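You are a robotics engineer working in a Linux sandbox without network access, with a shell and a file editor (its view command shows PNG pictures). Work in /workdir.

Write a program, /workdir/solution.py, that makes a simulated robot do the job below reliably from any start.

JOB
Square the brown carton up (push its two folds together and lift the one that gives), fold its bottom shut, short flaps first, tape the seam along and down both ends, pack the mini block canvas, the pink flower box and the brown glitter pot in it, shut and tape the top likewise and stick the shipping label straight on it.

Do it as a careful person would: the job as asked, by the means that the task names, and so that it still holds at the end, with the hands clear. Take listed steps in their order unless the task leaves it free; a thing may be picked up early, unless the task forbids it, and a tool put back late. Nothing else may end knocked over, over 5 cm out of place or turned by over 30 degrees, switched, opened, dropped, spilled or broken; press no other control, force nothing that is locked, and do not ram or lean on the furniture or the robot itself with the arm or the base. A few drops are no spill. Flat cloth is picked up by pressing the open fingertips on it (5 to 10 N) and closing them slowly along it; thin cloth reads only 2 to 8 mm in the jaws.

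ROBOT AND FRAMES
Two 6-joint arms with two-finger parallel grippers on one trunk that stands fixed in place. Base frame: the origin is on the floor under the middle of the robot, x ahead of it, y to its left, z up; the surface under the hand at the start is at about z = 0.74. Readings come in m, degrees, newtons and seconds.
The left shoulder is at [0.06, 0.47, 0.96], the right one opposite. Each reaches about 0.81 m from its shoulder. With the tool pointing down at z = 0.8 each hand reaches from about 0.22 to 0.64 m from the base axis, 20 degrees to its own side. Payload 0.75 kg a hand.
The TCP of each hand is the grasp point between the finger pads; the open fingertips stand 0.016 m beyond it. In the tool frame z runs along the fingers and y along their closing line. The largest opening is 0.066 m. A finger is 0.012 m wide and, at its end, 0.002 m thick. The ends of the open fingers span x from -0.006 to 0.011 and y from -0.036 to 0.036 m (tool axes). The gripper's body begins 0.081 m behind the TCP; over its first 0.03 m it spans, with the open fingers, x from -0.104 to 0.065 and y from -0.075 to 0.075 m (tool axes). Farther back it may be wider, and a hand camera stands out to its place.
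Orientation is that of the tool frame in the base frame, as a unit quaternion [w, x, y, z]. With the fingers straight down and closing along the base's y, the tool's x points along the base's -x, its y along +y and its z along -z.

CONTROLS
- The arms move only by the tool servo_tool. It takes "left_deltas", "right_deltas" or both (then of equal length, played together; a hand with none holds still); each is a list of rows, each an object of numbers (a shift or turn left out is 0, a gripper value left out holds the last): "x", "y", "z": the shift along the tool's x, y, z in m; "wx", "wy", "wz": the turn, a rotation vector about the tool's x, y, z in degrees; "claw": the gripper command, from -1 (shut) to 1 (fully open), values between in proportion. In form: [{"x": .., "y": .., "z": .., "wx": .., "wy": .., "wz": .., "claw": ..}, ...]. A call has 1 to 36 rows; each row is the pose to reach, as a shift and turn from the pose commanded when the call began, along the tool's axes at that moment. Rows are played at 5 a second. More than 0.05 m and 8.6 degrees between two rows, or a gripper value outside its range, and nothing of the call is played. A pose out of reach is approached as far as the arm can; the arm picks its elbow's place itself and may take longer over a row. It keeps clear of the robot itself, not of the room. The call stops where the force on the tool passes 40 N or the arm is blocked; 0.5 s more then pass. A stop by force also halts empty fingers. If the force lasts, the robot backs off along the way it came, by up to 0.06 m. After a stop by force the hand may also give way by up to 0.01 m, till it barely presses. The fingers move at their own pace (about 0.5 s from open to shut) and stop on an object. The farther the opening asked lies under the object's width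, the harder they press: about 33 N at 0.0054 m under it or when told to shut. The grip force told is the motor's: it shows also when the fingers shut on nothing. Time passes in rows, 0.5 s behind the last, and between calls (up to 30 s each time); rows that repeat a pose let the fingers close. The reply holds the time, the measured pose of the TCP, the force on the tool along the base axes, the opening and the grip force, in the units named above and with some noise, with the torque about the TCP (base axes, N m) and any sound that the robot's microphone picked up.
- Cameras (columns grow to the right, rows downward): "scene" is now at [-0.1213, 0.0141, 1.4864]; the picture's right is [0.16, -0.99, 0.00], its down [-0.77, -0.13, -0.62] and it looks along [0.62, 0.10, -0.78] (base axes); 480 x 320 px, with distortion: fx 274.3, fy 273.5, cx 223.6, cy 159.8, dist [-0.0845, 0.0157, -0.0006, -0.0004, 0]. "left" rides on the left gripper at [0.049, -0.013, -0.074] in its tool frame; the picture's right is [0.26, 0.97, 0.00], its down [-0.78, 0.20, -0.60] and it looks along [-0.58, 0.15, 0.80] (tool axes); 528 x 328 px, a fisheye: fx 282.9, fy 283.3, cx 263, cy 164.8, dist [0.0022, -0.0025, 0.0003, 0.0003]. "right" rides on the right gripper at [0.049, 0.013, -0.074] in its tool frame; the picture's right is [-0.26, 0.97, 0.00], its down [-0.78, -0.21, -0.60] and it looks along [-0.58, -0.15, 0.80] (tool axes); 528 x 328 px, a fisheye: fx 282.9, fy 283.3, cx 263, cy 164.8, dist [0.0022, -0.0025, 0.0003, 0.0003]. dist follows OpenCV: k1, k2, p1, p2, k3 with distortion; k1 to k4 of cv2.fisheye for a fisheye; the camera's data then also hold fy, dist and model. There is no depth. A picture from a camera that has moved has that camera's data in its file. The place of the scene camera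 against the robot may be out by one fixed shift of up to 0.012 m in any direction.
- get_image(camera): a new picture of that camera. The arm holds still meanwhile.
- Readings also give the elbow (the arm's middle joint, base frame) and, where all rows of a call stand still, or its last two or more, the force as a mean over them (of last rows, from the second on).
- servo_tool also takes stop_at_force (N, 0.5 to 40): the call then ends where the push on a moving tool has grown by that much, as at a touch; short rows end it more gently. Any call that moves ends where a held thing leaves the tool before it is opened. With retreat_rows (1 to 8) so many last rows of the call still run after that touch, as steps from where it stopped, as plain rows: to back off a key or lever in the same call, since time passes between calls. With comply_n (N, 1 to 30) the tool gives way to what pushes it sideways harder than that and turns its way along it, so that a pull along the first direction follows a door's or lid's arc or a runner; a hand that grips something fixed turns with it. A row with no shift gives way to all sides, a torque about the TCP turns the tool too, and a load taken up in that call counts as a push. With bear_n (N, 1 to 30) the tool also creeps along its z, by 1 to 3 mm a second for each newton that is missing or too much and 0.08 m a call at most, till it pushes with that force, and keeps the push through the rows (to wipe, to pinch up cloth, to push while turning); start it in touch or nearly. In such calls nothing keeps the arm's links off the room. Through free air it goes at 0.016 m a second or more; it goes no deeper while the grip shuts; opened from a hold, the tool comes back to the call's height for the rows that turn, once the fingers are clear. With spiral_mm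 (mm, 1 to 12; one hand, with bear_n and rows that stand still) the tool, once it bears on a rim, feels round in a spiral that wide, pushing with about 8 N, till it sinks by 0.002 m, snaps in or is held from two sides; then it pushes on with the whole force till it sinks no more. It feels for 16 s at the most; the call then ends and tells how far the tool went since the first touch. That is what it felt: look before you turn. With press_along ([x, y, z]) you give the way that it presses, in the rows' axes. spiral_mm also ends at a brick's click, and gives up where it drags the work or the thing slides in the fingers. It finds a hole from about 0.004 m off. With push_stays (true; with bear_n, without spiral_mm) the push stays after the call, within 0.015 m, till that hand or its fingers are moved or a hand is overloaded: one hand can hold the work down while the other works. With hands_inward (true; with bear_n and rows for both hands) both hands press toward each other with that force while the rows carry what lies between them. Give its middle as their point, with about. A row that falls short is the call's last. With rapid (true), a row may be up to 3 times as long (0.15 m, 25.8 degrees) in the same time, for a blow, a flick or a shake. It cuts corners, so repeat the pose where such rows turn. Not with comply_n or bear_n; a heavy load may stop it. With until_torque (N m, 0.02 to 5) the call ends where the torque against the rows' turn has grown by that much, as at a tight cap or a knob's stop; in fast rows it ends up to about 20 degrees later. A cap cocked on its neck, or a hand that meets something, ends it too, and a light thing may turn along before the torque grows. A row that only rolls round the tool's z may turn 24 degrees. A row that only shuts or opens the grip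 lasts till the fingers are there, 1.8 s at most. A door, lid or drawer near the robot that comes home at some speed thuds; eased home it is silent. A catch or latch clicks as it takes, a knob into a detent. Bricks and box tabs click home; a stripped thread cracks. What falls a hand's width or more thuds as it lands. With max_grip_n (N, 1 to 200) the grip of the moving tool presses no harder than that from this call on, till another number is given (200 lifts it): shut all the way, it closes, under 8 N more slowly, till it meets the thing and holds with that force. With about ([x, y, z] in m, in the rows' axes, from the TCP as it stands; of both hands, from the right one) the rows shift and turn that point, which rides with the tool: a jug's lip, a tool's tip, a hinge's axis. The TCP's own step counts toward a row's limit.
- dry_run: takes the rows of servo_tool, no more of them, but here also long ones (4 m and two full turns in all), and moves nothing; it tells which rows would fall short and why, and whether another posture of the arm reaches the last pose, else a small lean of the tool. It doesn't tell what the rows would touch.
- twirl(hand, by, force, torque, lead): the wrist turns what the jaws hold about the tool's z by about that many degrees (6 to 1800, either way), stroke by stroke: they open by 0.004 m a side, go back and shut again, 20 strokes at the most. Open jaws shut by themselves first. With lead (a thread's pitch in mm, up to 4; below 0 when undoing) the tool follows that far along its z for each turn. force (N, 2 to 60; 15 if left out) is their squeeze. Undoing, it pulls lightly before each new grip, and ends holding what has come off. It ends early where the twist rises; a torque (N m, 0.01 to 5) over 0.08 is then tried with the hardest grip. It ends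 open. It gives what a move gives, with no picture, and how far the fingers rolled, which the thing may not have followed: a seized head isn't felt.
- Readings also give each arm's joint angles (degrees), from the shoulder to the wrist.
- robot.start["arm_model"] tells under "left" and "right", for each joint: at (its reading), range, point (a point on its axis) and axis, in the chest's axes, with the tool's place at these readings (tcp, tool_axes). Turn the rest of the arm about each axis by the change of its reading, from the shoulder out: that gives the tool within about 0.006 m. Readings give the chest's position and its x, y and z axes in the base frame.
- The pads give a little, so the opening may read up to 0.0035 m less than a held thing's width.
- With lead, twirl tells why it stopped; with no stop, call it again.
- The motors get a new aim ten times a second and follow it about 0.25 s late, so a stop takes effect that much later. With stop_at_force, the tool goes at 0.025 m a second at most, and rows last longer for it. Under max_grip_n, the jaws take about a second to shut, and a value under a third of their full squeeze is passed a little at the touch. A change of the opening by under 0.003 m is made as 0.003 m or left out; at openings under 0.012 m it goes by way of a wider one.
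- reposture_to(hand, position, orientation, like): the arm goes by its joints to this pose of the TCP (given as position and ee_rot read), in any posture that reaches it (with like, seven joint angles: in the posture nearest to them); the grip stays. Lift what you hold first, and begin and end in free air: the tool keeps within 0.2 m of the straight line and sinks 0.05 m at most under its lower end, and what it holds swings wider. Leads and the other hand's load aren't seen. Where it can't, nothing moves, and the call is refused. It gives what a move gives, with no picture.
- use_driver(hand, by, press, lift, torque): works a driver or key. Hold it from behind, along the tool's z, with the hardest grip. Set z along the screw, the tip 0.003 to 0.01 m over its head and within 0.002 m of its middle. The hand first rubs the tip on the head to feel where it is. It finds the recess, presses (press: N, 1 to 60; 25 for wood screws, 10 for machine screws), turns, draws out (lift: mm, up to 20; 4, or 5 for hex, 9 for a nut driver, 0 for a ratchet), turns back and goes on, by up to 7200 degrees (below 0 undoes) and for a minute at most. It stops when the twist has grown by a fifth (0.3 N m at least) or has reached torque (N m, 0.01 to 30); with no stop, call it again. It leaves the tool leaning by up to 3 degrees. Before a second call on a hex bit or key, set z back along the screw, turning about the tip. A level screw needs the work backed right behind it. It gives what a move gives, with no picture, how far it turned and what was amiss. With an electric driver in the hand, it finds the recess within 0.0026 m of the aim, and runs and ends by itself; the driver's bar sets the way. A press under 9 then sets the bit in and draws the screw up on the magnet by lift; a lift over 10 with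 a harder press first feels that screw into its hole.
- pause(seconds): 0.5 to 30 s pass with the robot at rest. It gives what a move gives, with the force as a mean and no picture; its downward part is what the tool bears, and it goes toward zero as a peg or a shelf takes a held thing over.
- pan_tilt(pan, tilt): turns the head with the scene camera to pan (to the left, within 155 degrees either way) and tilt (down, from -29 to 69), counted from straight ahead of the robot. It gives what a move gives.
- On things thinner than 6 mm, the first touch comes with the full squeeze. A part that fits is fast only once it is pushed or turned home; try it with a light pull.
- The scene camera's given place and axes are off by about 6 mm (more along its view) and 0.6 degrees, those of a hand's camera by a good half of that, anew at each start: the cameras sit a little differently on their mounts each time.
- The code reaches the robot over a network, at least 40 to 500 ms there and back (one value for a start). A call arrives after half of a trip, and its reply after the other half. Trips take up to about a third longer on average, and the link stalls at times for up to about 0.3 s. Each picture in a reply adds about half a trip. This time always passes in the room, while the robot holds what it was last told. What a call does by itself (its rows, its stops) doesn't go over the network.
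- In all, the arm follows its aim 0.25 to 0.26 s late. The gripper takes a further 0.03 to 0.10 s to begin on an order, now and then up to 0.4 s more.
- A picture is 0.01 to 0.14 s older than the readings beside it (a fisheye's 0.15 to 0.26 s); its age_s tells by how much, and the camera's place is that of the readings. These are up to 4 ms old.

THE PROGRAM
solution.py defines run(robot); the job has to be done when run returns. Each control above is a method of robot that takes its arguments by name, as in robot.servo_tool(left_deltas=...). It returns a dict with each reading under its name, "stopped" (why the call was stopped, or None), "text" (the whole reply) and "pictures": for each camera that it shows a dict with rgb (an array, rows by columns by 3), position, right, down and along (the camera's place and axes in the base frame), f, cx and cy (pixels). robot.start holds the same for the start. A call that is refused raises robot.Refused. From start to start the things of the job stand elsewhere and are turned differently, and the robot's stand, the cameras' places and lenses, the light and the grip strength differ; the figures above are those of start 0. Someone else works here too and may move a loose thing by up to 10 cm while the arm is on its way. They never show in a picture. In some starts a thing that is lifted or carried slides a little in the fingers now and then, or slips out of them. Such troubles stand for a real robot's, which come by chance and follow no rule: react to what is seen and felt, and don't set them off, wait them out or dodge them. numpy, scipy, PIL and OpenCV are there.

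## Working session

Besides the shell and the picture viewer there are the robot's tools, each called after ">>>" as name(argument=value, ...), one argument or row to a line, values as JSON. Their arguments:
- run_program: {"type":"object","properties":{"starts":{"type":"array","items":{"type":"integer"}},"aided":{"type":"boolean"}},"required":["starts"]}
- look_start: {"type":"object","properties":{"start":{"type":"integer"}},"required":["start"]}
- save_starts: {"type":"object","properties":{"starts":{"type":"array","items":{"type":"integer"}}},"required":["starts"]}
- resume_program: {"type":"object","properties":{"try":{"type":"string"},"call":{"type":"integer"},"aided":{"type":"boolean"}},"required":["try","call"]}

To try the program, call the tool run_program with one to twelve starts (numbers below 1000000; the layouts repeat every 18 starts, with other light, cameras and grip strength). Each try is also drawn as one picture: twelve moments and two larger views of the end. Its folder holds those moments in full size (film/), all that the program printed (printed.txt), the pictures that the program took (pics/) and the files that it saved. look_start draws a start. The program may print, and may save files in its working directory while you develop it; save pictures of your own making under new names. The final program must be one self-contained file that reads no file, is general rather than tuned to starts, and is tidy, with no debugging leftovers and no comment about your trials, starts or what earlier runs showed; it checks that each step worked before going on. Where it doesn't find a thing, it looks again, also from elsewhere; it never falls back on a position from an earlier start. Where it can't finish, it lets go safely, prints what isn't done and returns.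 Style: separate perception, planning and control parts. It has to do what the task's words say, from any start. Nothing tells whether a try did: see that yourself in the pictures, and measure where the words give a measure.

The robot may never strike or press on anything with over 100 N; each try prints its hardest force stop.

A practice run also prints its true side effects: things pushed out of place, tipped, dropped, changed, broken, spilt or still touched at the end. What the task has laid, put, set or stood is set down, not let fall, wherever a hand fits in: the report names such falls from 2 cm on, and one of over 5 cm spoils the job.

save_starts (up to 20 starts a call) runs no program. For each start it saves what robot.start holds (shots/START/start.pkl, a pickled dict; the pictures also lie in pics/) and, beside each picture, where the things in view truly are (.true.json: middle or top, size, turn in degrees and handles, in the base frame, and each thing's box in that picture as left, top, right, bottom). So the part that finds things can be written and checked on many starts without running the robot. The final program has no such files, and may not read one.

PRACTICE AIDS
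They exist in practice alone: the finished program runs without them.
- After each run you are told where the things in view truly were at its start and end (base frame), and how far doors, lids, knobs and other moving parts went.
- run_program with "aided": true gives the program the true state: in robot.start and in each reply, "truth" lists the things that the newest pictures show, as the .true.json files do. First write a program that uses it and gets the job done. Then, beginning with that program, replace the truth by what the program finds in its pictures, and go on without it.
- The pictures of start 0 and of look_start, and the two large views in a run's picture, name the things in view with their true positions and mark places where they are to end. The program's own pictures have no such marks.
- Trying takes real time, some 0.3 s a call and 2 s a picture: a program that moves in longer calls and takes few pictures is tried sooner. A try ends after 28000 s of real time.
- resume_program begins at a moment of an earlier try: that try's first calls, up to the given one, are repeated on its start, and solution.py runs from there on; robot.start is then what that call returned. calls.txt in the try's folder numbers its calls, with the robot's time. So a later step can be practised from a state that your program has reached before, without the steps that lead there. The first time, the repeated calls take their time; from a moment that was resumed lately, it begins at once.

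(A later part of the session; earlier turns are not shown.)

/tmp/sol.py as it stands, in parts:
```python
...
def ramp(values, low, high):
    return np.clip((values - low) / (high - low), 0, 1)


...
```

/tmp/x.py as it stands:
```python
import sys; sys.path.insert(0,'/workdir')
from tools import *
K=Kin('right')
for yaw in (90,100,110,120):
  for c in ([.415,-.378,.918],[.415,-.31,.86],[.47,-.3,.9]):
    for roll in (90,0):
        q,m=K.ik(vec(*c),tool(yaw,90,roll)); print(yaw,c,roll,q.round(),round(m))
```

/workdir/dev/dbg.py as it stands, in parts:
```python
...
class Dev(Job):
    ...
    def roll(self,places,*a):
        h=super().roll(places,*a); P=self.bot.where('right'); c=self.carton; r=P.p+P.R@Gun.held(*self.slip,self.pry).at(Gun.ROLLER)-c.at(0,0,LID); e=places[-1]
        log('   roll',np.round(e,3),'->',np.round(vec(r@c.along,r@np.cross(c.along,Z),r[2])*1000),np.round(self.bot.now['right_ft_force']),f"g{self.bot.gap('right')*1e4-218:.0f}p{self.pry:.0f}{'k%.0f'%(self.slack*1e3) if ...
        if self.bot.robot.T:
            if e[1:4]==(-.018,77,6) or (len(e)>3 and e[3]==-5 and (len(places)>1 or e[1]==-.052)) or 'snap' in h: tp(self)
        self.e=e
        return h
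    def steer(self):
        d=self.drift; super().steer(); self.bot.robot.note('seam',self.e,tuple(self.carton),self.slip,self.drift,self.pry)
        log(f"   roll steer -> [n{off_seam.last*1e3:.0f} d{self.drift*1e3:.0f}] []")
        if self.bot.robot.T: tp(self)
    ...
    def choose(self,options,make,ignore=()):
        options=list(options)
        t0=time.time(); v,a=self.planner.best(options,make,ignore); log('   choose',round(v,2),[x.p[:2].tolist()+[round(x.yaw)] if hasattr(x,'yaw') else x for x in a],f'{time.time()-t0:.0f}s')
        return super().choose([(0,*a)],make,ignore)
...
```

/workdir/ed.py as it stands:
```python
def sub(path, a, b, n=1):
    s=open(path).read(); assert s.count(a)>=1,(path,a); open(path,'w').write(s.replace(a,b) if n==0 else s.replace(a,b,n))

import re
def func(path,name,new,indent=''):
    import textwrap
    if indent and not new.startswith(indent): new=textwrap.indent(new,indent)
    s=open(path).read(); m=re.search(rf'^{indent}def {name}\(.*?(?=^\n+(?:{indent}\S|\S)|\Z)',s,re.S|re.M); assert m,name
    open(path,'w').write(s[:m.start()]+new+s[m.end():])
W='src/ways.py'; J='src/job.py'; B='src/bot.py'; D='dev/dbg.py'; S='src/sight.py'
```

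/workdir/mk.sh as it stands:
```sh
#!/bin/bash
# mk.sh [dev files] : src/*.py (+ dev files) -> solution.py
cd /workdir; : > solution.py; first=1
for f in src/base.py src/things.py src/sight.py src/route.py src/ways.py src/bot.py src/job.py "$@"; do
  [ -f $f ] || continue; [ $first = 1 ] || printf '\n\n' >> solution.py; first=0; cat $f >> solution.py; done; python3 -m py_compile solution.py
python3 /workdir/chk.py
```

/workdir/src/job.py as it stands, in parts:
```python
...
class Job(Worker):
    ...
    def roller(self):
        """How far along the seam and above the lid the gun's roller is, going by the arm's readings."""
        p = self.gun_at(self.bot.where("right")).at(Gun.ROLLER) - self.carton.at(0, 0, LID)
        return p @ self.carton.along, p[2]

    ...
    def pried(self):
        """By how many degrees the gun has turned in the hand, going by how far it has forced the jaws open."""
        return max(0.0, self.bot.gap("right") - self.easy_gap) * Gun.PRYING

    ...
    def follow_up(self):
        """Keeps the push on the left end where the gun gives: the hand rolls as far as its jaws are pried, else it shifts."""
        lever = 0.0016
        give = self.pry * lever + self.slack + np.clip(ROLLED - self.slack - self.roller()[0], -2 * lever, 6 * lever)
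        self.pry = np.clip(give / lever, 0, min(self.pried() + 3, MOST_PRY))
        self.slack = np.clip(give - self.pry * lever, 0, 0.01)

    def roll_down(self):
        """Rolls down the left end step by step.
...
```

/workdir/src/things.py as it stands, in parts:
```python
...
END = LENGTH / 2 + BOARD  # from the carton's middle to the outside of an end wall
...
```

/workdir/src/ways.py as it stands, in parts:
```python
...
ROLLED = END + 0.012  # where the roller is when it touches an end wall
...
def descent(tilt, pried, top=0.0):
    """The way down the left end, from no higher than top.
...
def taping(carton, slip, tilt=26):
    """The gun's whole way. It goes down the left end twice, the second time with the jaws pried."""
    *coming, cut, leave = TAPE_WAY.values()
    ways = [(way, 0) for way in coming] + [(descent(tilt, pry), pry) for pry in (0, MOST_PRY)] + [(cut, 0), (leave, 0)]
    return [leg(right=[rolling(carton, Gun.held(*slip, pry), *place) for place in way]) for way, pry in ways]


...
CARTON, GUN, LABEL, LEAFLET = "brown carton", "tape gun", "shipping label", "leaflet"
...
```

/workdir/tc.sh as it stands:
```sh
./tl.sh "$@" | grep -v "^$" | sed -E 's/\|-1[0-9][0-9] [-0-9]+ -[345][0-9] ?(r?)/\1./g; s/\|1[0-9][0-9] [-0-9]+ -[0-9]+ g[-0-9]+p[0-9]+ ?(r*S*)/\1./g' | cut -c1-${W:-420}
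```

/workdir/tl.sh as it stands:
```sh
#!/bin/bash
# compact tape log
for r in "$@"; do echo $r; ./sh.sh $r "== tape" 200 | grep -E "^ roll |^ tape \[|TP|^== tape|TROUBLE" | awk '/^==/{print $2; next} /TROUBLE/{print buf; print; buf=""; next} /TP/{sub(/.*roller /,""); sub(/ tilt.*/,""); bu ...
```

```bash
cd /workdir && grep -n "def descent" -B45 -A30 src/ways.py; diff old/src137/job.py src/job.py; diff old/src137/ways.py src/ways.py
```

```text
284-            leg(right=[pose(LEGS + 0.025, 0.004), pose(first + 0.012, -0.007), pose(first - 0.01, -0.007),
285-                       pose(second + 0.012, 0.009), pose(second - 0.01, 0.009)], step=0.007),
286-            leg(right=pose(rest + 0.012), step=0.01), leg(right=pose(rest), step=0.005, hold=2)]
287-
288-
289-def holding_gun(held, gun):
290-    """The pose of the hand that has the gun so in its fingers, for the gun to be in that place."""
291-    R = gun.R @ held.R.T
292-    return Pose(gun.p - R @ held.p, R)
293-
294-
295-def taking_gun(gun):
296-    grasp = holding_gun(Gun.held(), gun)._replace(gap=0.053)
297-    return [leg(right=before(grasp, 0.12)._replace(gap=OPEN)), leg(right=shifted(grasp, Z * 0.045), hold=1),
298-            leg(right=grasp, step=0.012, hold=2)]
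299-
300-
301-def rolling(carton, held, s, z, tilt, along=0.0, up=0.0, n=0.0, twist=0.0):
302-    """The gun's roller at s along the seam, n across it and z above the lid, its handle raised by tilt, pushing along and up.
303-
304-    A twist about the vertical keeps the gun's side plate off the carton's edge.
305-    """
306-    level = np.column_stack([-carton.along, Z, np.cross(Z, carton.along)])
307-    R = rot(Z, twist) @ level @ rot(Z, -tilt)
308-    pose = holding_gun(held, Gun(carton.at(s, n, LID + z) - R @ Gun.ROLLER, R))
309-    return pose._replace(push=carton.along * along + Z * up)
310-
311-
312-ROLLED = END + 0.012  # where the roller is when it touches an end wall
313-MOST_PRY = 18
314-TAPE_WAY = {  # arguments for rolling
315-    "hover": [(-0.15, 0.06, 70), (-0.085, 0.035, 70)],
316-    "come": [(-0.16, 0.03, 74, 0, 0, 0, -3), (-0.15, -0.053, 77, 0, 0, -0.003, -6)],
317-    "touch": [(-ROLLED, -0.053, 77, force, 0, -0.003, -6) for force in (0, 6)],
318-    "insist": [(-ROLLED, -0.053, 78, 7, 0, -0.003, twist) for twist in (-7, -10)],
319-    "climb": [(-ROLLED, z, 77, 6, 1.5, n, twist)
320-              for z, n, twist in ((-0.05, -0.005, -6), (-0.042, -0.007, -6), (-0.03, -0.009, -4), (-0.018, -0.011, -2))],
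321-    "mount": [(-ROLLED, -0.005, 74, 5, 3, -0.011), (-ROLLED, 0.022, 72, 0, 3, -0.009), (-0.108, 0.022, 68, 1, 0, -0.007),
322-              (-0.106, 0.012, 68, 1, -7, -0.006), (-0.062, 0.012, 68, 2, -7, -0.006)],
323-    "cross": [(0.02, 0.012, 68, 2, -7, -0.004), (0.085, 0.012, 66, 2, -7, -0.003)],
324-    "round": [(0.108, 0.012, 62, 2, -6, -0.003), (0.112, 0.013, 58, 2, -1, -0.003), (0.138, 0.01, 42, 1, 0, -0.002)],
325-    "cut": [(ROLLED, z, tilt, -7, 0, 0.003) for z, tilt in ((-0.052, 36), (-0.05, 44), (-0.048, 50), (-0.044, 56))],
326-    "leave": [(0.155, -0.04, 45, 0, 0, -0.006), (0.17, 0.04, 70, 0, 0, -0.006), (0.05, 0.1, 70), (-0.12, 0.06, 65)]}
327-
328-
329:def descent(tilt, pried, top=0.0):
330-    """The way down the left end, from no higher than top.
331-
332-    The lower the gun's handle is, the harder the jaws can press its roller on. In pried jaws the roller hangs lower.
333-    """
334-    way = [(0.14, -0.016, tilt + 4, 0, 0, 0.001), (ROLLED, -0.018, tilt, 0, 0, 0.001),
335-           *((ROLLED, z, tilt, -5, 0, 0.002) for z in (-0.018, -0.018, -0.021, -0.029, -0.037, -0.045, -0.052))]
336-    return [(s, min(z - 0.005 * (1 - ramp(pried, 2, 10)), top), *rest) for s, z, *rest in way]
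337-
338-
339-def taping(carton, slip, tilt=26):
340-    """The gun's whole way. It goes down the left end twice, the second time with the jaws pried."""
341-    *coming, cut, leave = TAPE_WAY.values()
342-    ways = [(way, 0) for way in coming] + [(descent(tilt, pry), pry) for pry in (0, MOST_PRY)] + [(cut, 0), (leave, 0)]
343-    return [leg(right=[rolling(carton, Gun.held(*slip, pry), *place) for place in way]) for way, pry in ways]
344-
345-
346-def sealing(carton):
347-    """What the hands have to reach while the seam is taped, even if the carton slides away a little."""
348-    slid = carton.nudged((0.008, 0, -1))
349-    return [leg(left=[holding_shut(carton, 0), holding_corner(slid, 0.03), holding_corner(slid, 0)])] + taping(carton, ZERO)
350-
351-
352-def laying_down(gun, slide, droop, turn):
353-    """The gun is set down; if its nose has sunk, that touches first and the table raises it."""
354-    pose = holding_gun(Gun.held(slide, 0, turn), gun)
355-    rise = 0.2 * sin(max(0.0, droop))
356-    return [leg(right=shifted(pose, Z * (rise + 0.05))), leg(right=shifted(pose, Z * (rise + 0.015)), step=0.015),
357-            leg(right=pose, step=0.006, hold=2)]
358-
359-
156c156
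<         self.gape = self.drift = self.sidestep = self.pry = 0.0
---
>         self.gape = self.drift = self.sidestep = self.pry = self.slack = self.easy_gap = 0.0
528c528
<         aimed = self.carton._replace(p=self.carton.at(0, self.sidestep - self.drift, 0))
---
>         aimed = self.carton._replace(p=self.carton.at(-self.slack, self.sidestep - self.drift, 0))
575,577c575,581
<     def roll_along(self, places, gap):
<         """Rolls along the seam. Where the gun hangs back, it opens the jaws wider than their gap at rest."""
<         self.pry = -np.clip((self.bot.gap("right") - gap - 0.0003) * Gun.PRYING, 0, 7)
---
>     def pried(self):
>         """By how many degrees the gun has turned in the hand, going by how far it has forced the jaws open."""
>         return max(0.0, self.bot.gap("right") - self.easy_gap) * Gun.PRYING
> 
>     def roll_along(self, places):
>         """Rolls along the seam, allowing for how far the gun hangs back."""
>         self.pry = -np.clip(self.pried() - 1.35, 0, 7)
580a585,591
>     def follow_up(self):
>         """Keeps the push on the left end where the gun gives: the hand rolls as far as its jaws are pried, else it shifts."""
>         lever = 0.0016
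>         give = self.pry * lever + self.slack + np.clip(ROLLED - self.slack - self.roller()[0], -2 * lever, 6 * lever)
>         self.pry = np.clip(give / lever, 0, min(self.pried() + 3, MOST_PRY))
>         self.slack = np.clip(give - self.pry * lever, 0, 0.01)
> 
582c593
<         """Rolls down the left end step by step. Where the gun pries the jaws, the hand rolls against it to keep its push.
---
>         """Rolls down the left end step by step.
587c598
<         way = descent(*self.choose(options, lambda tilt: taping(self.carton, self.slip, tilt), (CARTON,)))
---
>         tilt, = self.choose(options, lambda tilt: taping(self.carton, self.slip, tilt), (CARTON,))
589a601
>             way = descent(tilt, self.pried(), top)
592,593c604
<             places = [(s, min(z, top), *rest) for s, z, *rest in way]
<             self.roll(places[:3])
---
>             self.roll(way[:3])
595,599c606,610
<             for place in places[3:]:
<                 self.pry = np.clip(self.pry + np.clip((ROLLED - self.roller()[0]) / 0.0016, -2, 6), 0, MOST_PRY)
<                 heard += self.roll([place])
<             if self.roller()[1] > -0.033:
<                 top = places[2][1] - 0.007
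---
>             for k in range(3, len(way)):
>                 self.follow_up()
>                 heard += self.roll([descent(tilt, self.pried(), top)[k]])
>             if self.roller()[1] > -0.036:
>                 top, self.slack = way[2][1] - 0.007, 0.0
609c620
<         self.pry = self.drift = self.sidestep = 0.0
---
>         self.pry = self.slack = self.drift = self.sidestep = 0.0
611c622
<         gap = self.bot.gap("right")
---
>         self.easy_gap = self.bot.gap("right")
618c629
<             self.roll_along([place], gap)
---
>             self.roll_along([place])
621c632
<         self.roll_along(TAPE_WAY["round"], gap)
---
>         self.roll_along(TAPE_WAY["round"])
633c644
<         self.pry = self.drift = self.sidestep = 0.0
---
>         self.pry = self.slack = self.drift = self.sidestep = 0.0
228c228
<     return tip_at(carton.at(0.065, 0.062, LID + z), tool(carton.yaw + 145, 60), (0.0065, 0, 0.014), 0.0, -Z * force)
---
>     return tip_at(carton.at(0.08, 0.064, LID + z), tool(carton.yaw + 140, 64), (0.0065, 0, 0.014), 0.0, -Z * force)
240,241c240,241
< def grasp_of(item, turn, lean, tilt=0.0):
<     """The fingers astride an item, leaning along it and tilted across it about their tips."""
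---
> def grasp_of(item, turn, lean, tilt=0.0, ahead=0.0):
>     """The fingers astride an item, so far ahead of its middle, leaning along it and tilted across it about their tips."""
244c244
<     return Pose(item.p + Z * (z - 0.013) + tilting @ Z * 0.013, tilting @ tool(yaw, lean), OPEN)
---
>     return Pose(item.p + heading(yaw) * ahead + Z * (z - 0.013) + tilting @ Z * 0.013, tilting @ tool(yaw, lean), OPEN)
329,332c329,336
< def descent(tilt):
<     """The way down the left end. The lower the gun's handle is, the harder the jaws can press its roller on."""
<     return [(0.14, -0.016, tilt + 4, 0, 0, 0.001), (ROLLED, -0.018, tilt, 0, 0, 0.001),
<             *((ROLLED, z, tilt, -5, 0, 0.002) for z in (-0.018, -0.018, -0.021, -0.029, -0.037, -0.045, -0.052))]
---
> def descent(tilt, pried, top=0.0):
>     """The way down the left end, from no higher than top.
> 
>     The lower the gun's handle is, the harder the jaws can press its roller on. In pried jaws the roller hangs lower.
>     """
>     way = [(0.14, -0.016, tilt + 4, 0, 0, 0.001), (ROLLED, -0.018, tilt, 0, 0, 0.001),
>            *((ROLLED, z, tilt, -5, 0, 0.002) for z in (-0.018, -0.018, -0.021, -0.029, -0.037, -0.045, -0.052))]
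>     return [(s, min(z - 0.005 * (1 - ramp(pried, 2, 10)), top), *rest) for s, z, *rest in way]
338c342
<     ways = [(way, 0) for way in coming] + [(descent(tilt), 0), (descent(tilt), MOST_PRY), (cut, 0), (leave, 0)]
---
>     ways = [(way, 0) for way in coming] + [(descent(tilt, pry), pry) for pry in (0, MOST_PRY)] + [(cut, 0), (leave, 0)]
489,490c493,496
<     tilts = {0: 0.0, 8: 0.3, -8: 0.3, 16: 0.45, -16: 0.45}
<     return [(lean / 150 + cost, turn, lean, tilt) for turn in turns for lean in (10, 22, 35) for tilt, cost in tilts.items()]
---
>     holds = [(0.0, 0, 0), (0.3, 8, 0), (0.3, -8, 0), (0.45, 16, 0), (0.45, -16, 0)]
>     if item.name != POT:
>         holds += [(0.35, 0, -0.018), (0.35, 0, 0.018)]
>     return [(lean / 150 + cost, turn, lean, *hold) for turn in turns for lean in (10, 22, 35) for cost, *hold in holds]
501c507
<     for cost, turn, lean, tilt in sorted(grasps)[:4]:
---
>     for cost, turn, *how in sorted(grasps)[:4]:
506c512
<                 options.append((cost + extra + max(0.0, 0.03 - room) * 20, goal, turn, lean, tilt))
---
>                 options.append((cost + extra + max(0.0, 0.03 - room) * 20, goal, turn, *how))
```

```bash
cd /workdir && W=900 ./tc.sh runs/139_start68 runs/139_start218 2>&1 | cut -c1-900 | head -30
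```

```text
awk: fatal: cannot open file `runs/runs/139_start68/log.txt' for reading: No such file or directory
awk: fatal: cannot open file `runs/runs/139_start218/log.txt' for reading: No such file or directory
runs/139_start68
runs/139_start218
```

```bash
cd /workdir && W=1500 ./tc.sh 139_start68 2>&1 | head -40
```

```text
139_start68
tape
|-82 3 38|n6 d6[-76 11 36].r...|-105 -9 -27 r|-104 -10 -15 r[-122 4 -16]|-61 -13 12 rr|n-6 d7[-71 1 11]|21 -10 13 rrr|n-4 d7[22 -3 11]|87 -10 13 rr|n-3 d8[88 -3 11]|143 -12 10 g2p-3 rr.[129 -6 -44]......[130 -5 -67]|n-3 d2[131 -4 -67].r.[129 -2 -31]...r..k0.k0 [130 0 -63].k0.k0 S[131 -6 -62]|-120 3 61 
 [65 63 62 62 63 62 63 62 61 62 62][73 68 40 39 36 34 31 31 32 -1 1 -1][85 86 84 66 69 66 67 65 17 -1 -1 0]
tape2
|-84 -1 36|n0 d1[-76 2 37].r...|-105 -5 -29 r|-105 -7 -16 r[-120 7 -14]|-57 -7 11|-83 -1 33|n5 d6[-86 18 34][-151 2 -51].r...|-102 -17 -29 r|-102 -18 -16 r[-120 8 -15]|-56 -21 9 rr|n-16 d5[-77 -3 12]|22 -15 14 rrr|n-8 d7[15 3 12]|89 -16 13 rr|n-16 d1[82 4 12]|145 -11 9 g5p-7 rr.[129 6 -7].k2.k2.k2.k2.k2 r.k3|n-7 d-1[131 5 -38].k3.k3 r[124 9 3]|87 1 -7 g3p3k10|86 -0 -6 g3p3k10|85 0 -8 g3p3k10 r|84 -0 -12 g7p3k10|84 0 -20 g12p5k10|84 1 -27 g14p8k10|n4 d7[83 18 6].r.[104 8 8]|88 -11 -6 g3p3k10 r|88 -11 -6 g3p3k10|88 -11 -6 g3p3k10|86 -10 -12 g7p3k10|86 -10 -20 g12p5k10|86 -8 -27 g14p8k10|n-7 d5[85 8 7]r.r.[131 -2 -16].k3.k4.k4.k4.k4 r.k4.k4.k4.k4.k4 S[130 -7 -31]|-118 2 60 
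 [64 63 63 63 62 63 63 61 61 61 62][64 63 39 37 37 19 0 0 27 28 26 24][83 83 79 51 46 42 40 40 37 31 33 31]
TROUBLE n=718 t=1407 the tape is not all on
|-84 -1 35|n-0 d0[-77 2 35]r....|-105 -4 -29 r|-105 -6 -16 r[-121 6 -13]|-58 -6 11|-85 -0 33|n2 d2[-89 20 34][-154 7 -52].r...|-104 -15 -29 r|-104 -16 -17 r[-120 9 -16]|-58 -17 8 rr|n-12 d5[-77 3 12]|21 -15 13 rrr|n-9 d7[16 1 12]|87 -17 12 rr|n-13 d5[81 -4 12]|143 -16 9 g3p-7 rr.[130 -2 -17]..r..k0.r.|n-14 d-4[131 -2 -46].r.[130 7 -15]..r...r..r..S.[136 0 -39]|-117 2 59 r, S[-94 -3 65]
 [64 63 62 63 62 62 62 62 61 61 62][66 59 37 36 34 31 33 31 30 27 27 26][82 84 78 52 47 42 41 38 35 32 33 33]
```

```bash
cd /workdir && cat > /tmp/e.py <<'EOF'
from ed import *
func(J, "roll_down", '''    def roll_down(self):
        """Rolls down the left end step by step.

        That is done again until tape is heard to come off all the way, and from lower if the roller hung on the edge.
        """
        options = [(0, 18), (0.1, 22), (0.3, 26), (0.5, 30), (0.8, 34)]
        tilt, = self.choose(options, lambda tilt: taping(self.carton, self.slip, tilt), (CARTON,))
        self.pry = lower = 0.0
        for again in range(4):
            way = descent(tilt, self.pried(), lower)
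            if again:
                self.roll([(way[0][0], self.roller()[1], *way[0][2:])])
            self.roll(way[:3])
            heard = ""
            for k in range(3, len(way)):
                if self.roller()[0] > END - 0.02:
                    self.follow_up()
                    heard += self.roll([descent(tilt, self.pried(), lower)[k]])
            s, z = self.roller()
            if z > -0.036:
                on_lid = s < END - 0.02
                lower, self.slack, self.pry = lower + (0.012 if on_lid else 0.007), 0.0, 0.0 if on_lid else self.pry
            elif again and "rip" in heard:
                return
            self.steer()
''', '    ')
func(W, "descent", '''def descent(tilt, pried, lower=0.0):
    """The way down the left end, begun so much lower than usual.

    The lower the gun's handle is, the harder the jaws can press its roller on. In pried jaws the roller hangs lower.
    """
    way = [(0.14, -0.016, tilt + 4, 0, 0, 0.001), (ROLLED, -0.018, tilt, 0, 0, 0.001),
           *((ROLLED, z, tilt, -5, 0, 0.002) for z in (-0.018, -0.018, -0.021, -0.029, -0.037, -0.045, -0.052))]
    return [(s, max(z - 0.005 * (1 - ramp(pried, 2, 10)) - lower, -0.062), *rest) for s, z, *rest in way]
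''', '')
EOF
python3 /tmp/e.py 2>&1 || (cp /tmp/e.py e_tmp.py && python3 e_tmp.py); grep -n "^END\|^LID\| END =\|END, " src/things.py | head; grep -n "PRYING" src/things.py; cat dev/x.py | head -70
```

```text
6:END = LENGTH / 2 + BOARD  # from the carton's middle to the outside of an end wall
8:LID = HEIGHT / 2 + BOARD  # ... to the outside of its shut flaps
220:    PRYING = 4500  # degrees that it turns for each metre that it pries the jaws open
TRIES=4
def run(robot):
    j=start(robot); j.do(*ALL)
```

```bash
cd /workdir && ls e_tmp.py 2>/dev/null; grep -n "def roll_down" -A26 src/job.py; grep -n "def descent" -A10 src/ways.py; sed -n 1,12p src/things.py; cat dev/dbg.py | head -80
```

```text
592:    def roll_down(self):
593-        """Rolls down the left end step by step.
594-
595-        That is done again until tape is heard to come off all the way, and from lower if the roller hung on the edge.
596-        """
597-        options = [(0, 18), (0.1, 22), (0.3, 26), (0.5, 30), (0.8, 34)]
598-        tilt, = self.choose(options, lambda tilt: taping(self.carton, self.slip, tilt), (CARTON,))
599-        self.pry = lower = 0.0
600-        for again in range(4):
601-            way = descent(tilt, self.pried(), lower)
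602-            if again:
603-                self.roll([(way[0][0], self.roller()[1], *way[0][2:])])
604-            self.roll(way[:3])
605-            heard = ""
606-            for k in range(3, len(way)):
607-                if self.roller()[0] > END - 0.02:
608-                    self.follow_up()
609-                    heard += self.roll([descent(tilt, self.pried(), lower)[k]])
610-            s, z = self.roller()
611-            if z > -0.036:
612-                on_lid = s < END - 0.02
613-                lower, self.slack, self.pry = lower + (0.012 if on_lid else 0.007), 0.0, 0.0 if on_lid else self.pry
614-            elif again and "rip" in heard:
615-                return
616-            self.steer()
617-
618-    def lay_tape(self):
329:def descent(tilt, pried, lower=0.0):
330-    """The way down the left end, begun so much lower than usual.
331-
332-    The lower the gun's handle is, the harder the jaws can press its roller on. In pried jaws the roller hangs lower.
333-    """
334-    way = [(0.14, -0.016, tilt + 4, 0, 0, 0.001), (ROLLED, -0.018, tilt, 0, 0, 0.001),
335-           *((ROLLED, z, tilt, -5, 0, 0.002) for z in (-0.018, -0.018, -0.021, -0.029, -0.037, -0.045, -0.052))]
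336-    return [(s, max(z - 0.005 * (1 - ramp(pried, 2, 10)) - lower, -0.062), *rest) for s, z, *rest in way]
337-
338-
339-def taping(carton, slip, tilt=26):
# ======================================================================================
# The things of the job
# ======================================================================================

LENGTH, WIDTH, HEIGHT, FLAP, BOARD = 0.22, 0.16, 0.111, 0.08, 0.0035
END = LENGTH / 2 + BOARD  # from the carton's middle to the outside of an end wall
FLANK = WIDTH / 2 + BOARD
LID = HEIGHT / 2 + BOARD  # ... to the outside of its shut flaps
LEGS = HEIGHT / 2 + FLAP  # ... to the edge of its open long flaps
SHORT_HINGE, LONG_HINGE = HEIGHT / 2 - BOARD, HEIGHT / 2
CORNERS = np.array(list(itertools.product((-1.0, 1.0), repeat=3)))

import pickle, builtins, time, traceback, base64, zlib
np.set_printoptions(precision=3, suppress=True, linewidth=220)
_LOG = open("log.txt", "w")
def log(*a):
    builtins.print(*a, file=_LOG, flush=True)
class Parts:
    def __init__(self): self.k = 0; self.f = open("rec.00", "wb")
    def write(self, b): self.f.write(b)
    def flush(self):
        self.f.flush()
        if self.f.tell() > 35e6: self.k += 1; self.f.close(); self.f = open(f"rec.{self.k:02d}", "wb")
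class Rec:
    """wraps the robot, records all replies"""
    def __init__(self, robot):
        self.r = robot; self.start = robot.start; self.Refused = robot.Refused
        self.f = Parts(); self.n = 0; self.T = {t['name']: t for t in robot.start.get('truth') or []}; self.last={}
        pickle.dump(("start", {}, robot.start), self.f)
    def __getattr__(self, name):
        fn = getattr(self.r, name)
        def call(**k):
            out = fn(**k); self.n += 1
            if name=='get_image': self.last={t['name']: t for t in out.get('truth') or []}
            self.T.update({t['name']: t for t in out.get('truth') or []})
            o = dict(out)
            if name != 'get_image': o.pop('pictures', None)
            pickle.dump((name, {a: v for a, v in k.items() if 'deltas' not in a}, o), self.f); self.f.flush()
            if out.get('stopped') or 'out of reach' in out['text']: log('   !! call', self.n, 'STOP', (out.get('stopped') or 'short')[:110])
            return out
        return call
    def note(self, *a):
        pickle.dump(("note", {}, a), self.f); self.f.flush()
def st(b, tag="", hands=HANDS):
    s = f"   [{tag}] t={b.now['time']:.0f} n={b.robot.n}"
    for h in hands:
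        p, R = b.where(h)[:2]; a = b.aim(h)
        s += f" | {h[0]} {p} e{np.round((p-a[0])*1000)} r{angle_between(R,a[1]):.1f} F{np.round(b.now[h+'_ft_force'])} g{b.gap(h)}"
    log(s, b.heard)
LOCAL={'':(0,-.08175,0),' back wall':(0,.08175,0),' left wall':(.11175,0,0),' right wall':(-.11175,0,0)}
PIV={}
for e,u in (('bottom',-1),('top',1)):
    PIV.update({f' front {e} flap':(0,-.08175,u*.0555),f' back {e} flap':(0,.08175,u*.0555),f' left {e} flap':(.11175,0,u*.052),f' right {e} flap':(-.11175,0,u*.052)})
def truebox(T):
    A,B=[],[]; s=''
    for n,t in sorted(T.items()):
        k=n.replace('brown carton','')
        if k in LOCAL: A.append(LOCAL[k]); B.append(t['centre'])
        if k in PIV and 'pivot' in t: A.append(PIV[k]); B.append(t['pivot'])
        if 'now' in t and abs(t['now'])>6: s+=f" {''.join(w[0] if w!='bottom' else 'B' for w in k.split())}={t['now']:.0f}"
    if len(A)<3: return None,None,s
    A,B=np.array(A),np.array(B)
    M=Rotation.align_vectors(B-B.mean(0),A-A.mean(0))[0].as_matrix()
    return B.mean(0)-M@A.mean(0),M,s
def against(T,name,a):
    t=T.get({GUN:'red tape gun',LEAFLET:'carton leaflet'}.get(name,name)); s=''
    if isinstance(a,Carton):
        c,M,s=truebox(T)
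        if c is None: return s
        yaw=bearing(M[:,0]); s=f' tilt{angle_between(rot(Z,wrap(a.yaw-yaw))@M,a.axes):.0f}'+s
    elif not t: return ''
    elif isinstance(a,Flat): c,yaw=np.array(t['centre'])+.08*heading(t['yaw']),t['yaw']+180; c[2]=TABLE
    else:
        c,yaw=np.array(t['centre']),t['yaw']+(0 if name==GUN else 90)
        if name in ITEMS: c[2]=t['foot_top_z'][0]
        if name==LEAFLET: c=at_height(c-heading(yaw)*.0965,TABLE)
    return f" err{np.round((a.p-c)*1000)} {0 if getattr(a,'round',0) else wrap(a.yaw-yaw,180):.0f}"+s
_locate=locate
def locate(shot,thing,*a,**k):
    out=_locate(shot,thing,*a,**k); locate.last=(thing,out,shot.view.fisheye); return out
_lf=locate_fallen
def locate_fallen(shot,thing,*a):
    out=_lf(shot,thing,*a); locate.last=(thing,out,True); out[0].tipped and log('   TIPPED'); return out
_best_hug=best_hug
def best_hug(pl,c,up,site):
    t0=time.time(); v,a=_best_hug(pl,c,up,site); log('   hug',up,f'suit{suitability(pl,a[0],site):.1f}',round(v,2),a[0].p[:2],round(a[0].yaw),a[1:],f'{time.time()-t0:.0f}s'); return v,a
_taped=taped
def taped(*a):
    v=_taped(*a); log('   tape',np.round(v*100).astype(int)); return v
_area=area_inside
def area_inside(sh,c,col):
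    a=_area(sh,c,col); log('   inside',col,round(a*1e4)); return a
```

```bash
cd /workdir && cat > e_tmp.py <<'EOF'
from ed import *
sub(J, '''            s, z = self.roller()
            if z > -0.036:
                on_lid = s < END - 0.02
                lower, self.slack, self.pry = lower + (0.012 if on_lid else 0.007), 0.0, 0.0 if on_lid else self.pry
''', '''            s, z = self.roller()
            if s < END - 0.02:
                lower, self.slack, self.pry = lower + 0.012, 0.0, 0.0
            elif z > -0.036:
                lower, self.slack = lower + 0.007, 0.0
''')
EOF
python3 e_tmp.py; rm e_tmp.py; ./mk.sh dev/dbg.py dev/x.py
```

```text
(no output)
```

>>> run_program(
  starts=[68,218,212,64,74,202],
  aided=true,
)

```text
start 68: the program ran to its end; ended at 1571 s after 802 calls; force stops 0; side effects: none; picture: runs/140_start68/film.png
truly, at the start (base frame, m): mini block canvas middle [0.342, 0.115, 0.757], turned -80.0 degrees; brown carton inside top [0.395, -0.087, 0.823], turned -109.0 degrees; pink flower box middle [0.476, 0.231, 0.757], turned 53.0 degrees; brown glitter pot middle [0.446, 0.129, 0.76], turned 141.0 degrees; shipping label middle [0.598, 0.183, 0.815], turned -107.0 degrees; brown carton left bottom flap middle [0.364, -0.044, 0.748], turned to 0.0 degrees (shut 90.0, open 0.0); brown carton front bottom flap middle [0.35, -0.072, 0.742], turned to 0.0 degrees (shut 90.0, open 0.0); brown carton left wall middle [0.451, -0.074, 0.748], turned to 2.0 degrees (shut 90.0, open 0.0); brown carton back bottom flap middle [0.298, -0.223, 0.751], turned to 0.0 degrees (shut 90.0, open 0.0); brown carton back wall middle [0.39, -0.254, 0.751], turned to 178.0 degrees (shut 90.0, open 0.0);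 brown carton left top flap middle [0.539, -0.105, 0.748], turned to 0.0 degrees (shut 90.0, open 0.0); brown carton front top flap middle [0.533, -0.134, 0.742], turned to 0.0 degrees (shut 90.0, open 0.0); brown carton back top flap middle [0.481, -0.285, 0.751], turned to 0.0 degrees (shut 90.0, open 0.0); label feeder middle [0.623, 0.175, 0.777], turned -107.0 degrees
truly, at the end (base frame, m): brown carton middle [0.471, -0.163, 0.797], turned -64.0 degrees; shipping label middle [0.367, -0.212, 0.855], turned -152.0 degrees; red tape gun middle [0.467, -0.489, 0.769], turned 15.0 degrees; brown carton right top flap middle [0.428, -0.266, 0.846], turned to 95.1 degrees (shut 90.0, open 0.0); brown carton right wall middle [0.447, -0.302, 0.797], turned to 87.6 degrees (shut 90.0, open 0.0); brown carton back top flap middle [0.363, -0.222, 0.853], turned to 90.3 degrees (shut 90.0, open 0.0); brown carton back wall middle [0.326, -0.24, 0.797], turned to 92.4 degrees (shut 90.0, open 0.0); brown carton front top flap middle [0.434, -0.181, 0.853], turned to 90.4 degrees (shut 90.0, open 0.0); brown carton back bottom flap middle [0.363, -0.222, 0.742], turned to 90.0 degrees (shut 90.0, open 0.0); brown carton left top flap middle [0.369, -0.137, 0.845], turned to 96.1 degrees (shut 90.0, open 0.0); label feeder middle [0.623, 0.175, 0.777], turned -107.0 degrees
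truly, parts that move: brown carton left bottom flap turns from 90 (shut) to 0 (open) degrees: 0 at the start, 0 to 166.7 on the way, 89.7 at the end; brown carton front bottom flap turns from 90 (shut) to 0 (open) degrees: 0 at the start, -0.3 to 90.5 on the way, 90 at the end; brown carton left wall turns from 90 (shut) to 0 (open) degrees: 2 at the start, 2 to 135 on the way, 87.6 at the end; brown carton back bottom flap turns from 90 (shut) to 0 (open) degrees: 0 at the start, -1.2 to 90.5 on the way, 90 at the end; brown carton back wall turns from 90 (shut) to 0 (open) degrees: 178 at the start, 45 to 178 on the way, 92.4 at the end; brown carton left top flap turns from 90 (shut) to 0 (open) degrees: 0 at the start, 0 to 167.4 on the way, 96.1 at the end; brown carton front top flap turns from 90 (shut) to 0 (open) degrees: 0 at the start, -1.7 to 90.5 on the way, 90.4 at the end; brown carton back top flap turns from 90 (shut) to 0 (open) degrees: 0 at the start, -1.8 to 90.4 on the way, 90.3 at the end
trouble: the tape is not all on

start 218: the program ran to its end; ended at 1580 s after 716 calls; force stops 0; side effects: tape gun on the floor; picture: runs/140_start218/film.png
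truly, at the start (base frame, m): brown carton middle [0.442, -0.074, 0.742], turned -91.0 degrees; mini block canvas middle [0.443, 0.182, 0.757], turned -56.0 degrees; brown carton inside top [0.392, -0.073, 0.823], turned -91.0 degrees; pink flower box middle [0.431, 0.28, 0.757], turned 92.0 degrees; brown glitter pot middle [0.541, 0.116, 0.76], turned 159.0 degrees; shipping label middle [0.549, 0.256, 0.815], turned -94.0 degrees; brown carton front bottom flap middle [0.346, -0.072, 0.742], turned to 0.0 degrees (shut 90.0, open 0.0); brown carton left bottom flap middle [0.35, -0.042, 0.748], turned to 0.0 degrees (shut 90.0, open 0.0); brown carton back bottom flap middle [0.342, -0.232, 0.751], turned to 0.0 degrees (shut 90.0, open 0.0); brown carton left wall middle [0.442, -0.044, 0.748], turned to 2.0 degrees (shut 90.0, open 0.0); brown carton back wall middle [0.439, -0.234, 0.751], turned to 178.0 degrees (shut 90.0, open 0.0); label feeder middle [0.575, 0.254, 0.777], turned -94.0 degrees; brown carton left top flap middle [0.535, -0.046, 0.748], turned to 0.0 degrees (shut 90.0, open 0.0); brown carton front top flap middle [0.538, -0.076, 0.742], turned to 0.0 degrees (shut 90.0, open 0.0); brown carton back top flap middle [0.535, -0.236, 0.751], turned to 0.0 degrees (shut 90.0, open 0.0); carton leaflet middle [0.715, -0.061, 0.873], turned -95.0 degrees
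truly, at the end (base frame, m): brown carton middle [0.466, -0.169, 0.797], turned -70.0 degrees; brown glitter pot middle [0.415, -0.194, 0.801], turned -104.0 degrees; shipping label middle [0.549, 0.256, 0.815], turned -94.0 degrees; brown carton right top flap middle [0.414, -0.268, 0.844], turned to 97.8 degrees (shut 90.0, open 0.0); brown carton back top flap middle [0.345, -0.221, 0.877], turned to 53.5 degrees (shut 90.0, open 0.0); brown carton right wall middle [0.429, -0.305, 0.797], turned to 87.8 degrees (shut 90.0, open 0.0); brown carton back wall middle [0.315, -0.232, 0.797], turned to 92.2 degrees (shut 90.0, open 0.0); label feeder middle [0.575, 0.254, 0.777], turned -94.0 degrees; brown carton front top flap middle [0.435, -0.181, 0.877], turned to 53.5 degrees (shut 90.0, open 0.0); brown carton left top flap middle [0.367, -0.133, 0.843], turned to 99.2 degrees (shut 90.0, open 0.0); brown carton left wall middle [0.351, -0.096, 0.797], turned to 87.8 degrees (shut 90.0, open 0.0)
truly, parts that move: brown carton front bottom flap turns from 90 (shut) to 0 (open) degrees: 0 at the start, -0.1 to 90.5 on the way, 90 at the end; brown carton left bottom flap turns from 90 (shut) to 0 (open) degrees: 0 at the start, 0 to 164.9 on the way, 89.7 at the end; brown carton back bottom flap turns from 90 (shut) to 0 (open) degrees: 0 at the start, -0.2 to 90.5 on the way, 90 at the end; brown carton left wall turns from 90 (shut) to 0 (open) degrees: 2 at the start, 2 to 135 on the way, 87.8 at the end; brown carton back wall turns from 90 (shut) to 0 (open) degrees: 178 at the start, 45 to 178 on the way, 92.2 at the end; brown carton left top flap turns from 90 (shut) to 0 (open) degrees: 0 at the start, 0 to 167.4 on the way, 99.2 at the end; brown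 carton front top flap turns from 90 (shut) to 0 (open) degrees: 0 at the start, -0.5 to 90.5 on the way, 53.5 at the end; brown carton back top flap turns from 90 (shut) to 0 (open) degrees: 0 at the start, -1.8 to 90.5 on the way, 53.5 at the end
trouble: the tape gun has slipped in the hand
trouble: the tape gun has slipped in the hand
trouble: the tape gun has slipped in the hand
trouble: the tape gun is nowhere to be seen
GAVE UP tape

start 212: the program ran to its end; ended at 1738 s after 853 calls; force stops 0; side effects: none; picture: runs/140_start212/film.png
truly, at the start (base frame, m): mini block canvas middle [0.342, 0.115, 0.757], turned -80.0 degrees; brown carton inside top [0.395, -0.087, 0.823], turned -109.0 degrees; pink flower box middle [0.476, 0.23, 0.757], turned 53.0 degrees; brown glitter pot middle [0.447, 0.129, 0.76], turned 141.0 degrees; shipping label middle [0.599, 0.182, 0.815], turned -107.0 degrees; brown carton back bottom flap middle [0.298, -0.223, 0.751], turned to 0.0 degrees (shut 90.0, open 0.0); brown carton front bottom flap middle [0.35, -0.072, 0.742], turned to 0.0 degrees (shut 90.0, open 0.0); brown carton left bottom flap middle [0.364, -0.045, 0.748], turned to 0.0 degrees (shut 90.0, open 0.0); brown carton back wall middle [0.389, -0.254, 0.751], turned to 178.0 degrees (shut 90.0, open 0.0); brown carton left wall middle [0.451, -0.075, 0.748], turned to 2.0 degrees (shut 90.0, open 0.0); brown carton back top flap middle [0.481, -0.286, 0.751], turned to 0.0 degrees (shut 90.0, open 0.0); brown carton front top flap middle [0.533, -0.134, 0.742], turned to 0.0 degrees (shut 90.0, open 0.0); brown carton left top flap middle [0.539, -0.105, 0.748], turned to 0.0 degrees (shut 90.0, open 0.0)
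truly, at the end (base frame, m): brown carton middle [0.468, -0.177, 0.797], turned -64.0 degrees; shipping label middle [0.366, -0.223, 0.855], turned -150.0 degrees; brown carton right top flap middle [0.427, -0.28, 0.844], turned to 96.6 degrees (shut 90.0, open 0.0); red tape gun middle [0.468, -0.488, 0.769], turned 14.0 degrees; brown carton back top flap middle [0.36, -0.236, 0.853], turned to 90.4 degrees (shut 90.0, open 0.0); brown carton right wall middle [0.446, -0.316, 0.797], turned to 88.2 degrees (shut 90.0, open 0.0); brown carton back wall middle [0.324, -0.254, 0.797], turned to 91.8 degrees (shut 90.0, open 0.0); brown carton front top flap middle [0.432, -0.195, 0.853], turned to 90.5 degrees (shut 90.0, open 0.0); brown carton back bottom flap middle [0.36, -0.236, 0.742], turned to 90.0 degrees (shut 90.0, open 0.0); brown carton left top flap middle [0.365, -0.151, 0.844], turned to 96.7 degrees (shut 90.0, open 0.0); label feeder middle [0.623, 0.175, 0.777], turned -107.0 degrees; brown carton left wall middle [0.346, -0.116, 0.797], turned to 88.2 degrees (shut 90.0, open 0.0)
truly, parts that move: brown carton back bottom flap turns from 90 (shut) to 0 (open) degrees: 0 at the start, -1.2 to 90.5 on the way, 90 at the end; brown carton front bottom flap turns from 90 (shut) to 0 (open) degrees: 0 at the start, -0.2 to 90.5 on the way, 90 at the end; brown carton left bottom flap turns from 90 (shut) to 0 (open) degrees: 0 at the start, 0 to 165.1 on the way, 89.7 at the end; brown carton back wall turns from 90 (shut) to 0 (open) degrees: 178 at the start, 45 to 178 on the way, 91.8 at the end; brown carton left wall turns from 90 (shut) to 0 (open) degrees: 2 at the start, 2 to 135 on the way, 88.2 at the end; brown carton back top flap turns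 from 90 (shut) to 0 (open) degrees: 0 at the start, -1.8 to 90.5 on the way, 90.4 at the end; brown carton front top flap turns from 90 (shut) to 0 (open) degrees: 0 at the start, -1 to 90.5 on the way, 90.5 at the end; brown carton left top flap turns from 90 (shut) to 0 (open) degrees: 0 at the start, 0 to 165.3 on the way, 96.7 at the end
trouble: the tape is not all on

start 64: the program ran to its end; ended at 1265 s after 652 calls; force stops 0; side effects: none; picture: runs/140_start64/film.png
truly, at the start (base frame, m): brown carton middle [0.435, -0.09, 0.742], turned -90.0 degrees; mini block canvas middle [0.344, 0.134, 0.757], turned -97.0 degrees; brown carton inside top [0.385, -0.09, 0.823], turned -90.0 degrees; pink flower box middle [0.387, 0.254, 0.757], turned 86.0 degrees; brown glitter pot middle [0.45, 0.155, 0.76], turned 126.0 degrees; shipping label middle [0.545, 0.175, 0.815], turned -90.0 degrees; brown carton left bottom flap middle [0.343, -0.06, 0.748], turned to 0.0 degrees (shut 90.0, open 0.0); brown carton front bottom flap middle [0.339, -0.09, 0.742], turned to 0.0 degrees (shut 90.0, open 0.0); brown carton left wall middle [0.435, -0.06, 0.748], turned to 2.0 degrees (shut 90.0, open 0.0); brown carton back bottom flap middle [0.339, -0.25, 0.751], turned to 0.0 degrees (shut 90.0, open 0.0); label feeder middle [0.571, 0.175, 0.777], turned -90.0 degrees; brown carton back wall middle [0.435, -0.25, 0.751], turned to 178.0 degrees (shut 90.0, open 0.0); brown carton left top flap middle [0.527, -0.06, 0.748], turned to 0.0 degrees (shut 90.0, open 0.0); brown carton front top flap middle [0.531, -0.09, 0.742], turned to 0.0 degrees (shut 90.0, open 0.0); brown carton back top flap middle [0.531, -0.25, 0.751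], turned to 0.0 degrees (shut 90.0, open 0.0); carton leaflet middle [0.759, -0.17, 0.873], turned -90.0 degrees
truly, at the end (base frame, m): brown carton middle [0.466, -0.158, 0.797], turned -68.0 degrees; shipping label middle [0.361, -0.201, 0.855], turned -157.0 degrees; red tape gun middle [0.47, -0.512, 0.769], turned 8.0 degrees; brown carton right top flap middle [0.417, -0.258, 0.846], turned to 95.1 degrees (shut 90.0, open 0.0); brown carton right wall middle [0.433, -0.295, 0.797], turned to 87.6 degrees (shut 90.0, open 0.0); brown carton back top flap middle [0.354, -0.21, 0.853], turned to 90.3 degrees (shut 90.0, open 0.0); brown carton back wall middle [0.317, -0.225, 0.797], turned to 92.4 degrees (shut 90.0, open 0.0); label feeder middle [0.571, 0.175, 0.777], turned -90.0 degrees; brown carton front top flap middle [0.428, -0.173, 0.853], turned to 90.4 degrees (shut 90.0, open 0.0); brown carton left top flap middle [0.366, -0.125, 0.846], turned to 95.1 degrees (shut 90.0, open 0.0); brown carton left wall middle [0.349, -0.088, 0.797], turned to 87.6 degrees (shut 90.0, open 0.0)
truly, parts that move: brown carton left bottom flap turns from 90 (shut) to 0 (open) degrees: 0 at the start, 0 to 166.8 on the way, 89.7 at the end; brown carton front bottom flap turns from 90 (shut) to 0 (open) degrees: 0 at the start, -0.5 to 90.5 on the way, 90 at the end; brown carton left wall turns from 90 (shut) to 0 (open) degrees: 2 at the start, 2 to 135 on the way, 87.6 at the end; brown carton back bottom flap turns from 90 (shut) to 0 (open) degrees: 0 at the start, -1.5 to 90.4 on the way, 90.1 at the end; brown carton back wall turns from 90 (shut) to 0 (open) degrees: 178 at the start, 45 to 178 on the way, 92.4 at the end; brown carton left top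 flap turns from 90 (shut) to 0 (open) degrees: 0 at the start, 0 to 163.6 on the way, 95.1 at the end; brown carton front top flap turns from 90 (shut) to 0 (open) degrees: 0 at the start, -2.4 to 90.4 on the way, 90.4 at the end; brown carton back top flap turns from 90 (shut) to 0 (open) degrees: 0 at the start, -1.8 to 90.4 on the way, 90.3 at the end

start 74: the program ran to its end; ended at 1212 s after 647 calls; force stops 0; side effects: none; picture: runs/140_start74/film.png
truly, at the start (base frame, m): brown carton middle [0.442, -0.074, 0.742], turned -91.0 degrees; mini block canvas middle [0.443, 0.181, 0.757], turned -56.0 degrees; brown carton inside top [0.392, -0.073, 0.823], turned -91.0 degrees; pink flower box middle [0.431, 0.28, 0.757], turned 92.0 degrees; brown glitter pot middle [0.542, 0.116, 0.76], turned 159.0 degrees; shipping label middle [0.549, 0.256, 0.815], turned -94.0 degrees; brown carton left bottom flap middle [0.35, -0.042, 0.748], turned to 0.0 degrees (shut 90.0, open 0.0); brown carton front bottom flap middle [0.346, -0.072, 0.742], turned to 0.0 degrees (shut 90.0, open 0.0); brown carton left wall middle [0.442, -0.044, 0.748], turned to 2.0 degrees (shut 90.0, open 0.0); brown carton back bottom flap middle [0.342, -0.232, 0.751], turned to 0.0 degrees (shut 90.0, open 0.0); brown carton back wall middle [0.438, -0.234, 0.751], turned to 178.0 degrees (shut 90.0, open 0.0); brown carton left top flap middle [0.535, -0.046, 0.748], turned to 0.0 degrees (shut 90.0, open 0.0); brown carton front top flap middle [0.538, -0.076, 0.742], turned to 0.0 degrees (shut 90.0, open 0.0); brown carton back top flap middle [0.535, -0.236, 0.751], turned to 0.0 degrees (shut 90.0, open 0.0); label feeder middle [0.575,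 0.254, 0.777], turned -94.0 degrees; carton leaflet middle [0.715, -0.061, 0.873], turned -95.0 degrees
truly, at the end (base frame, m): brown carton middle [0.472, -0.18, 0.797], turned -66.0 degrees; shipping label middle [0.367, -0.229, 0.855], turned -153.0 degrees; brown carton right top flap middle [0.426, -0.283, 0.846], turned to 94.9 degrees (shut 90.0, open 0.0); brown carton right wall middle [0.444, -0.319, 0.797], turned to 87.6 degrees (shut 90.0, open 0.0); brown carton back top flap middle [0.362, -0.237, 0.853], turned to 90.3 degrees (shut 90.0, open 0.0); brown carton back wall middle [0.325, -0.254, 0.797], turned to 92.4 degrees (shut 90.0, open 0.0); red tape gun middle [0.54, -0.43, 0.769], turned 0.0 degrees; label feeder middle [0.575, 0.254, 0.777], turned -94.0 degrees; brown carton front top flap middle [0.434, -0.197, 0.853], turned to 90.4 degrees (shut 90.0, open 0.0); brown carton left top flap middle [0.37, -0.151, 0.845], turned to 95.9 degrees (shut 90.0, open 0.0); brown carton left wall middle [0.352, -0.115, 0.797], turned to 87.6 degrees (shut 90.0, open 0.0)
truly, parts that move: brown carton left bottom flap turns from 90 (shut) to 0 (open) degrees: 0 at the start, 0 to 166 on the way, 89.7 at the end; brown carton front bottom flap turns from 90 (shut) to 0 (open) degrees: 0 at the start, -0.4 to 90.4 on the way, 90.1 at the end; brown carton left wall turns from 90 (shut) to 0 (open) degrees: 2 at the start, 2 to 135 on the way, 87.6 at the end; brown carton back bottom flap turns from 90 (shut) to 0 (open) degrees: 0 at the start, -1.2 to 90.5 on the way, 90.1 at the end; brown carton back wall turns from 90 (shut) to 0 (open) degrees: 178 at the start, 45 to 178 on the way, 92.4 at the end; brown carton left top flap turns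 from 90 (shut) to 0 (open) degrees: 0 at the start, 0 to 164.9 on the way, 95.9 at the end; brown carton front top flap turns from 90 (shut) to 0 (open) degrees: 0 at the start, -1.3 to 90.4 on the way, 90.4 at the end; brown carton back top flap turns from 90 (shut) to 0 (open) degrees: 0 at the start, -1.8 to 90.4 on the way, 90.3 at the end

start 202: the program ran to its end; ended at 1472 s after 760 calls; force stops 0; side effects: none; picture: runs/140_start202/film.png
truly, at the start (base frame, m): mini block canvas middle [0.368, -0.006, 0.757], turned -172.0 degrees; brown carton inside top [0.435, -0.19, 0.823], turned -90.0 degrees; pink flower box middle [0.5, 0.171, 0.757], turned -3.0 degrees; brown glitter pot middle [0.449, -0.041, 0.76], turned 13.0 degrees; shipping label middle [0.595, 0.075, 0.815], turned -90.0 degrees; brown carton left bottom flap middle [0.393, -0.16, 0.748], turned to 0.0 degrees (shut 90.0, open 0.0); brown carton front bottom flap middle [0.389, -0.19, 0.742], turned to 0.0 degrees (shut 90.0, open 0.0); brown carton left wall middle [0.485, -0.16, 0.748], turned to 2.0 degrees (shut 90.0, open 0.0); brown carton back bottom flap middle [0.389, -0.35, 0.751], turned to 0.0 degrees (shut 90.0, open 0.0); label feeder middle [0.621, 0.075, 0.777], turned -90.0 degrees; brown carton back wall middle [0.485, -0.35, 0.751], turned to 178.0 degrees (shut 90.0, open 0.0); brown carton left top flap middle [0.577, -0.16, 0.748], turned to 0.0 degrees (shut 90.0, open 0.0); brown carton front top flap middle [0.581, -0.19, 0.742], turned to 0.0 degrees (shut 90.0, open 0.0)
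truly, at the end (base frame, m): brown carton middle [0.47, -0.177, 0.797], turned -69.0 degrees; shipping label middle [0.361, -0.216, 0.855], turned -159.0 degrees; brown carton right top flap middle [0.419, -0.277, 0.846], turned to 94.1 degrees (shut 90.0, open 0.0); brown carton right wall middle [0.435, -0.314, 0.797], turned to 87.6 degrees (shut 90.0, open 0.0); brown carton back top flap middle [0.357, -0.227, 0.853], turned to 90.3 degrees (shut 90.0, open 0.0); brown carton back wall middle [0.319, -0.242, 0.797], turned to 92.4 degrees (shut 90.0, open 0.0); red tape gun middle [0.517, -0.61, 0.769], turned 9.0 degrees; brown carton front top flap middle [0.432, -0.192, 0.853], turned to 90.3 degrees (shut 90.0, open 0.0); brown carton left top flap middle [0.371, -0.142, 0.846], turned to 93.9 degrees (shut 90.0, open 0.0); label feeder middle [0.621, 0.075, 0.777], turned -90.0 degrees
truly, parts that move: brown carton left bottom flap turns from 90 (shut) to 0 (open) degrees: 0 at the start, 0 to 163 on the way, 89.7 at the end; brown carton front bottom flap turns from 90 (shut) to 0 (open) degrees: 0 at the start, -0.1 to 90.4 on the way, 90 at the end; brown carton left wall turns from 90 (shut) to 0 (open) degrees: 2 at the start, 2 to 135 on the way, 87.6 at the end; brown carton back bottom flap turns from 90 (shut) to 0 (open) degrees: 0 at the start, -0.1 to 90.4 on the way, 90 at the end; brown carton back wall turns from 90 (shut) to 0 (open) degrees: 178 at the start, 45 to 178 on the way, 92.4 at the end; brown carton left top flap turns from 90 (shut) to 0 (open) degrees: 0 at the start, 0 to 161.8 on the way, 93.9 at the end; brown carton front top flap turns from 90 (shut) to 0 (open) degrees: 0 at the start, -0.1 to 90.4 on the way, 90.3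 at the end; brown carton back top flap turns from 90 (shut) to 0 (open) degrees: 0 at the start, -1.9 to 90.4 on the way, 90.3 at the end
trouble: the tape is not all on
```

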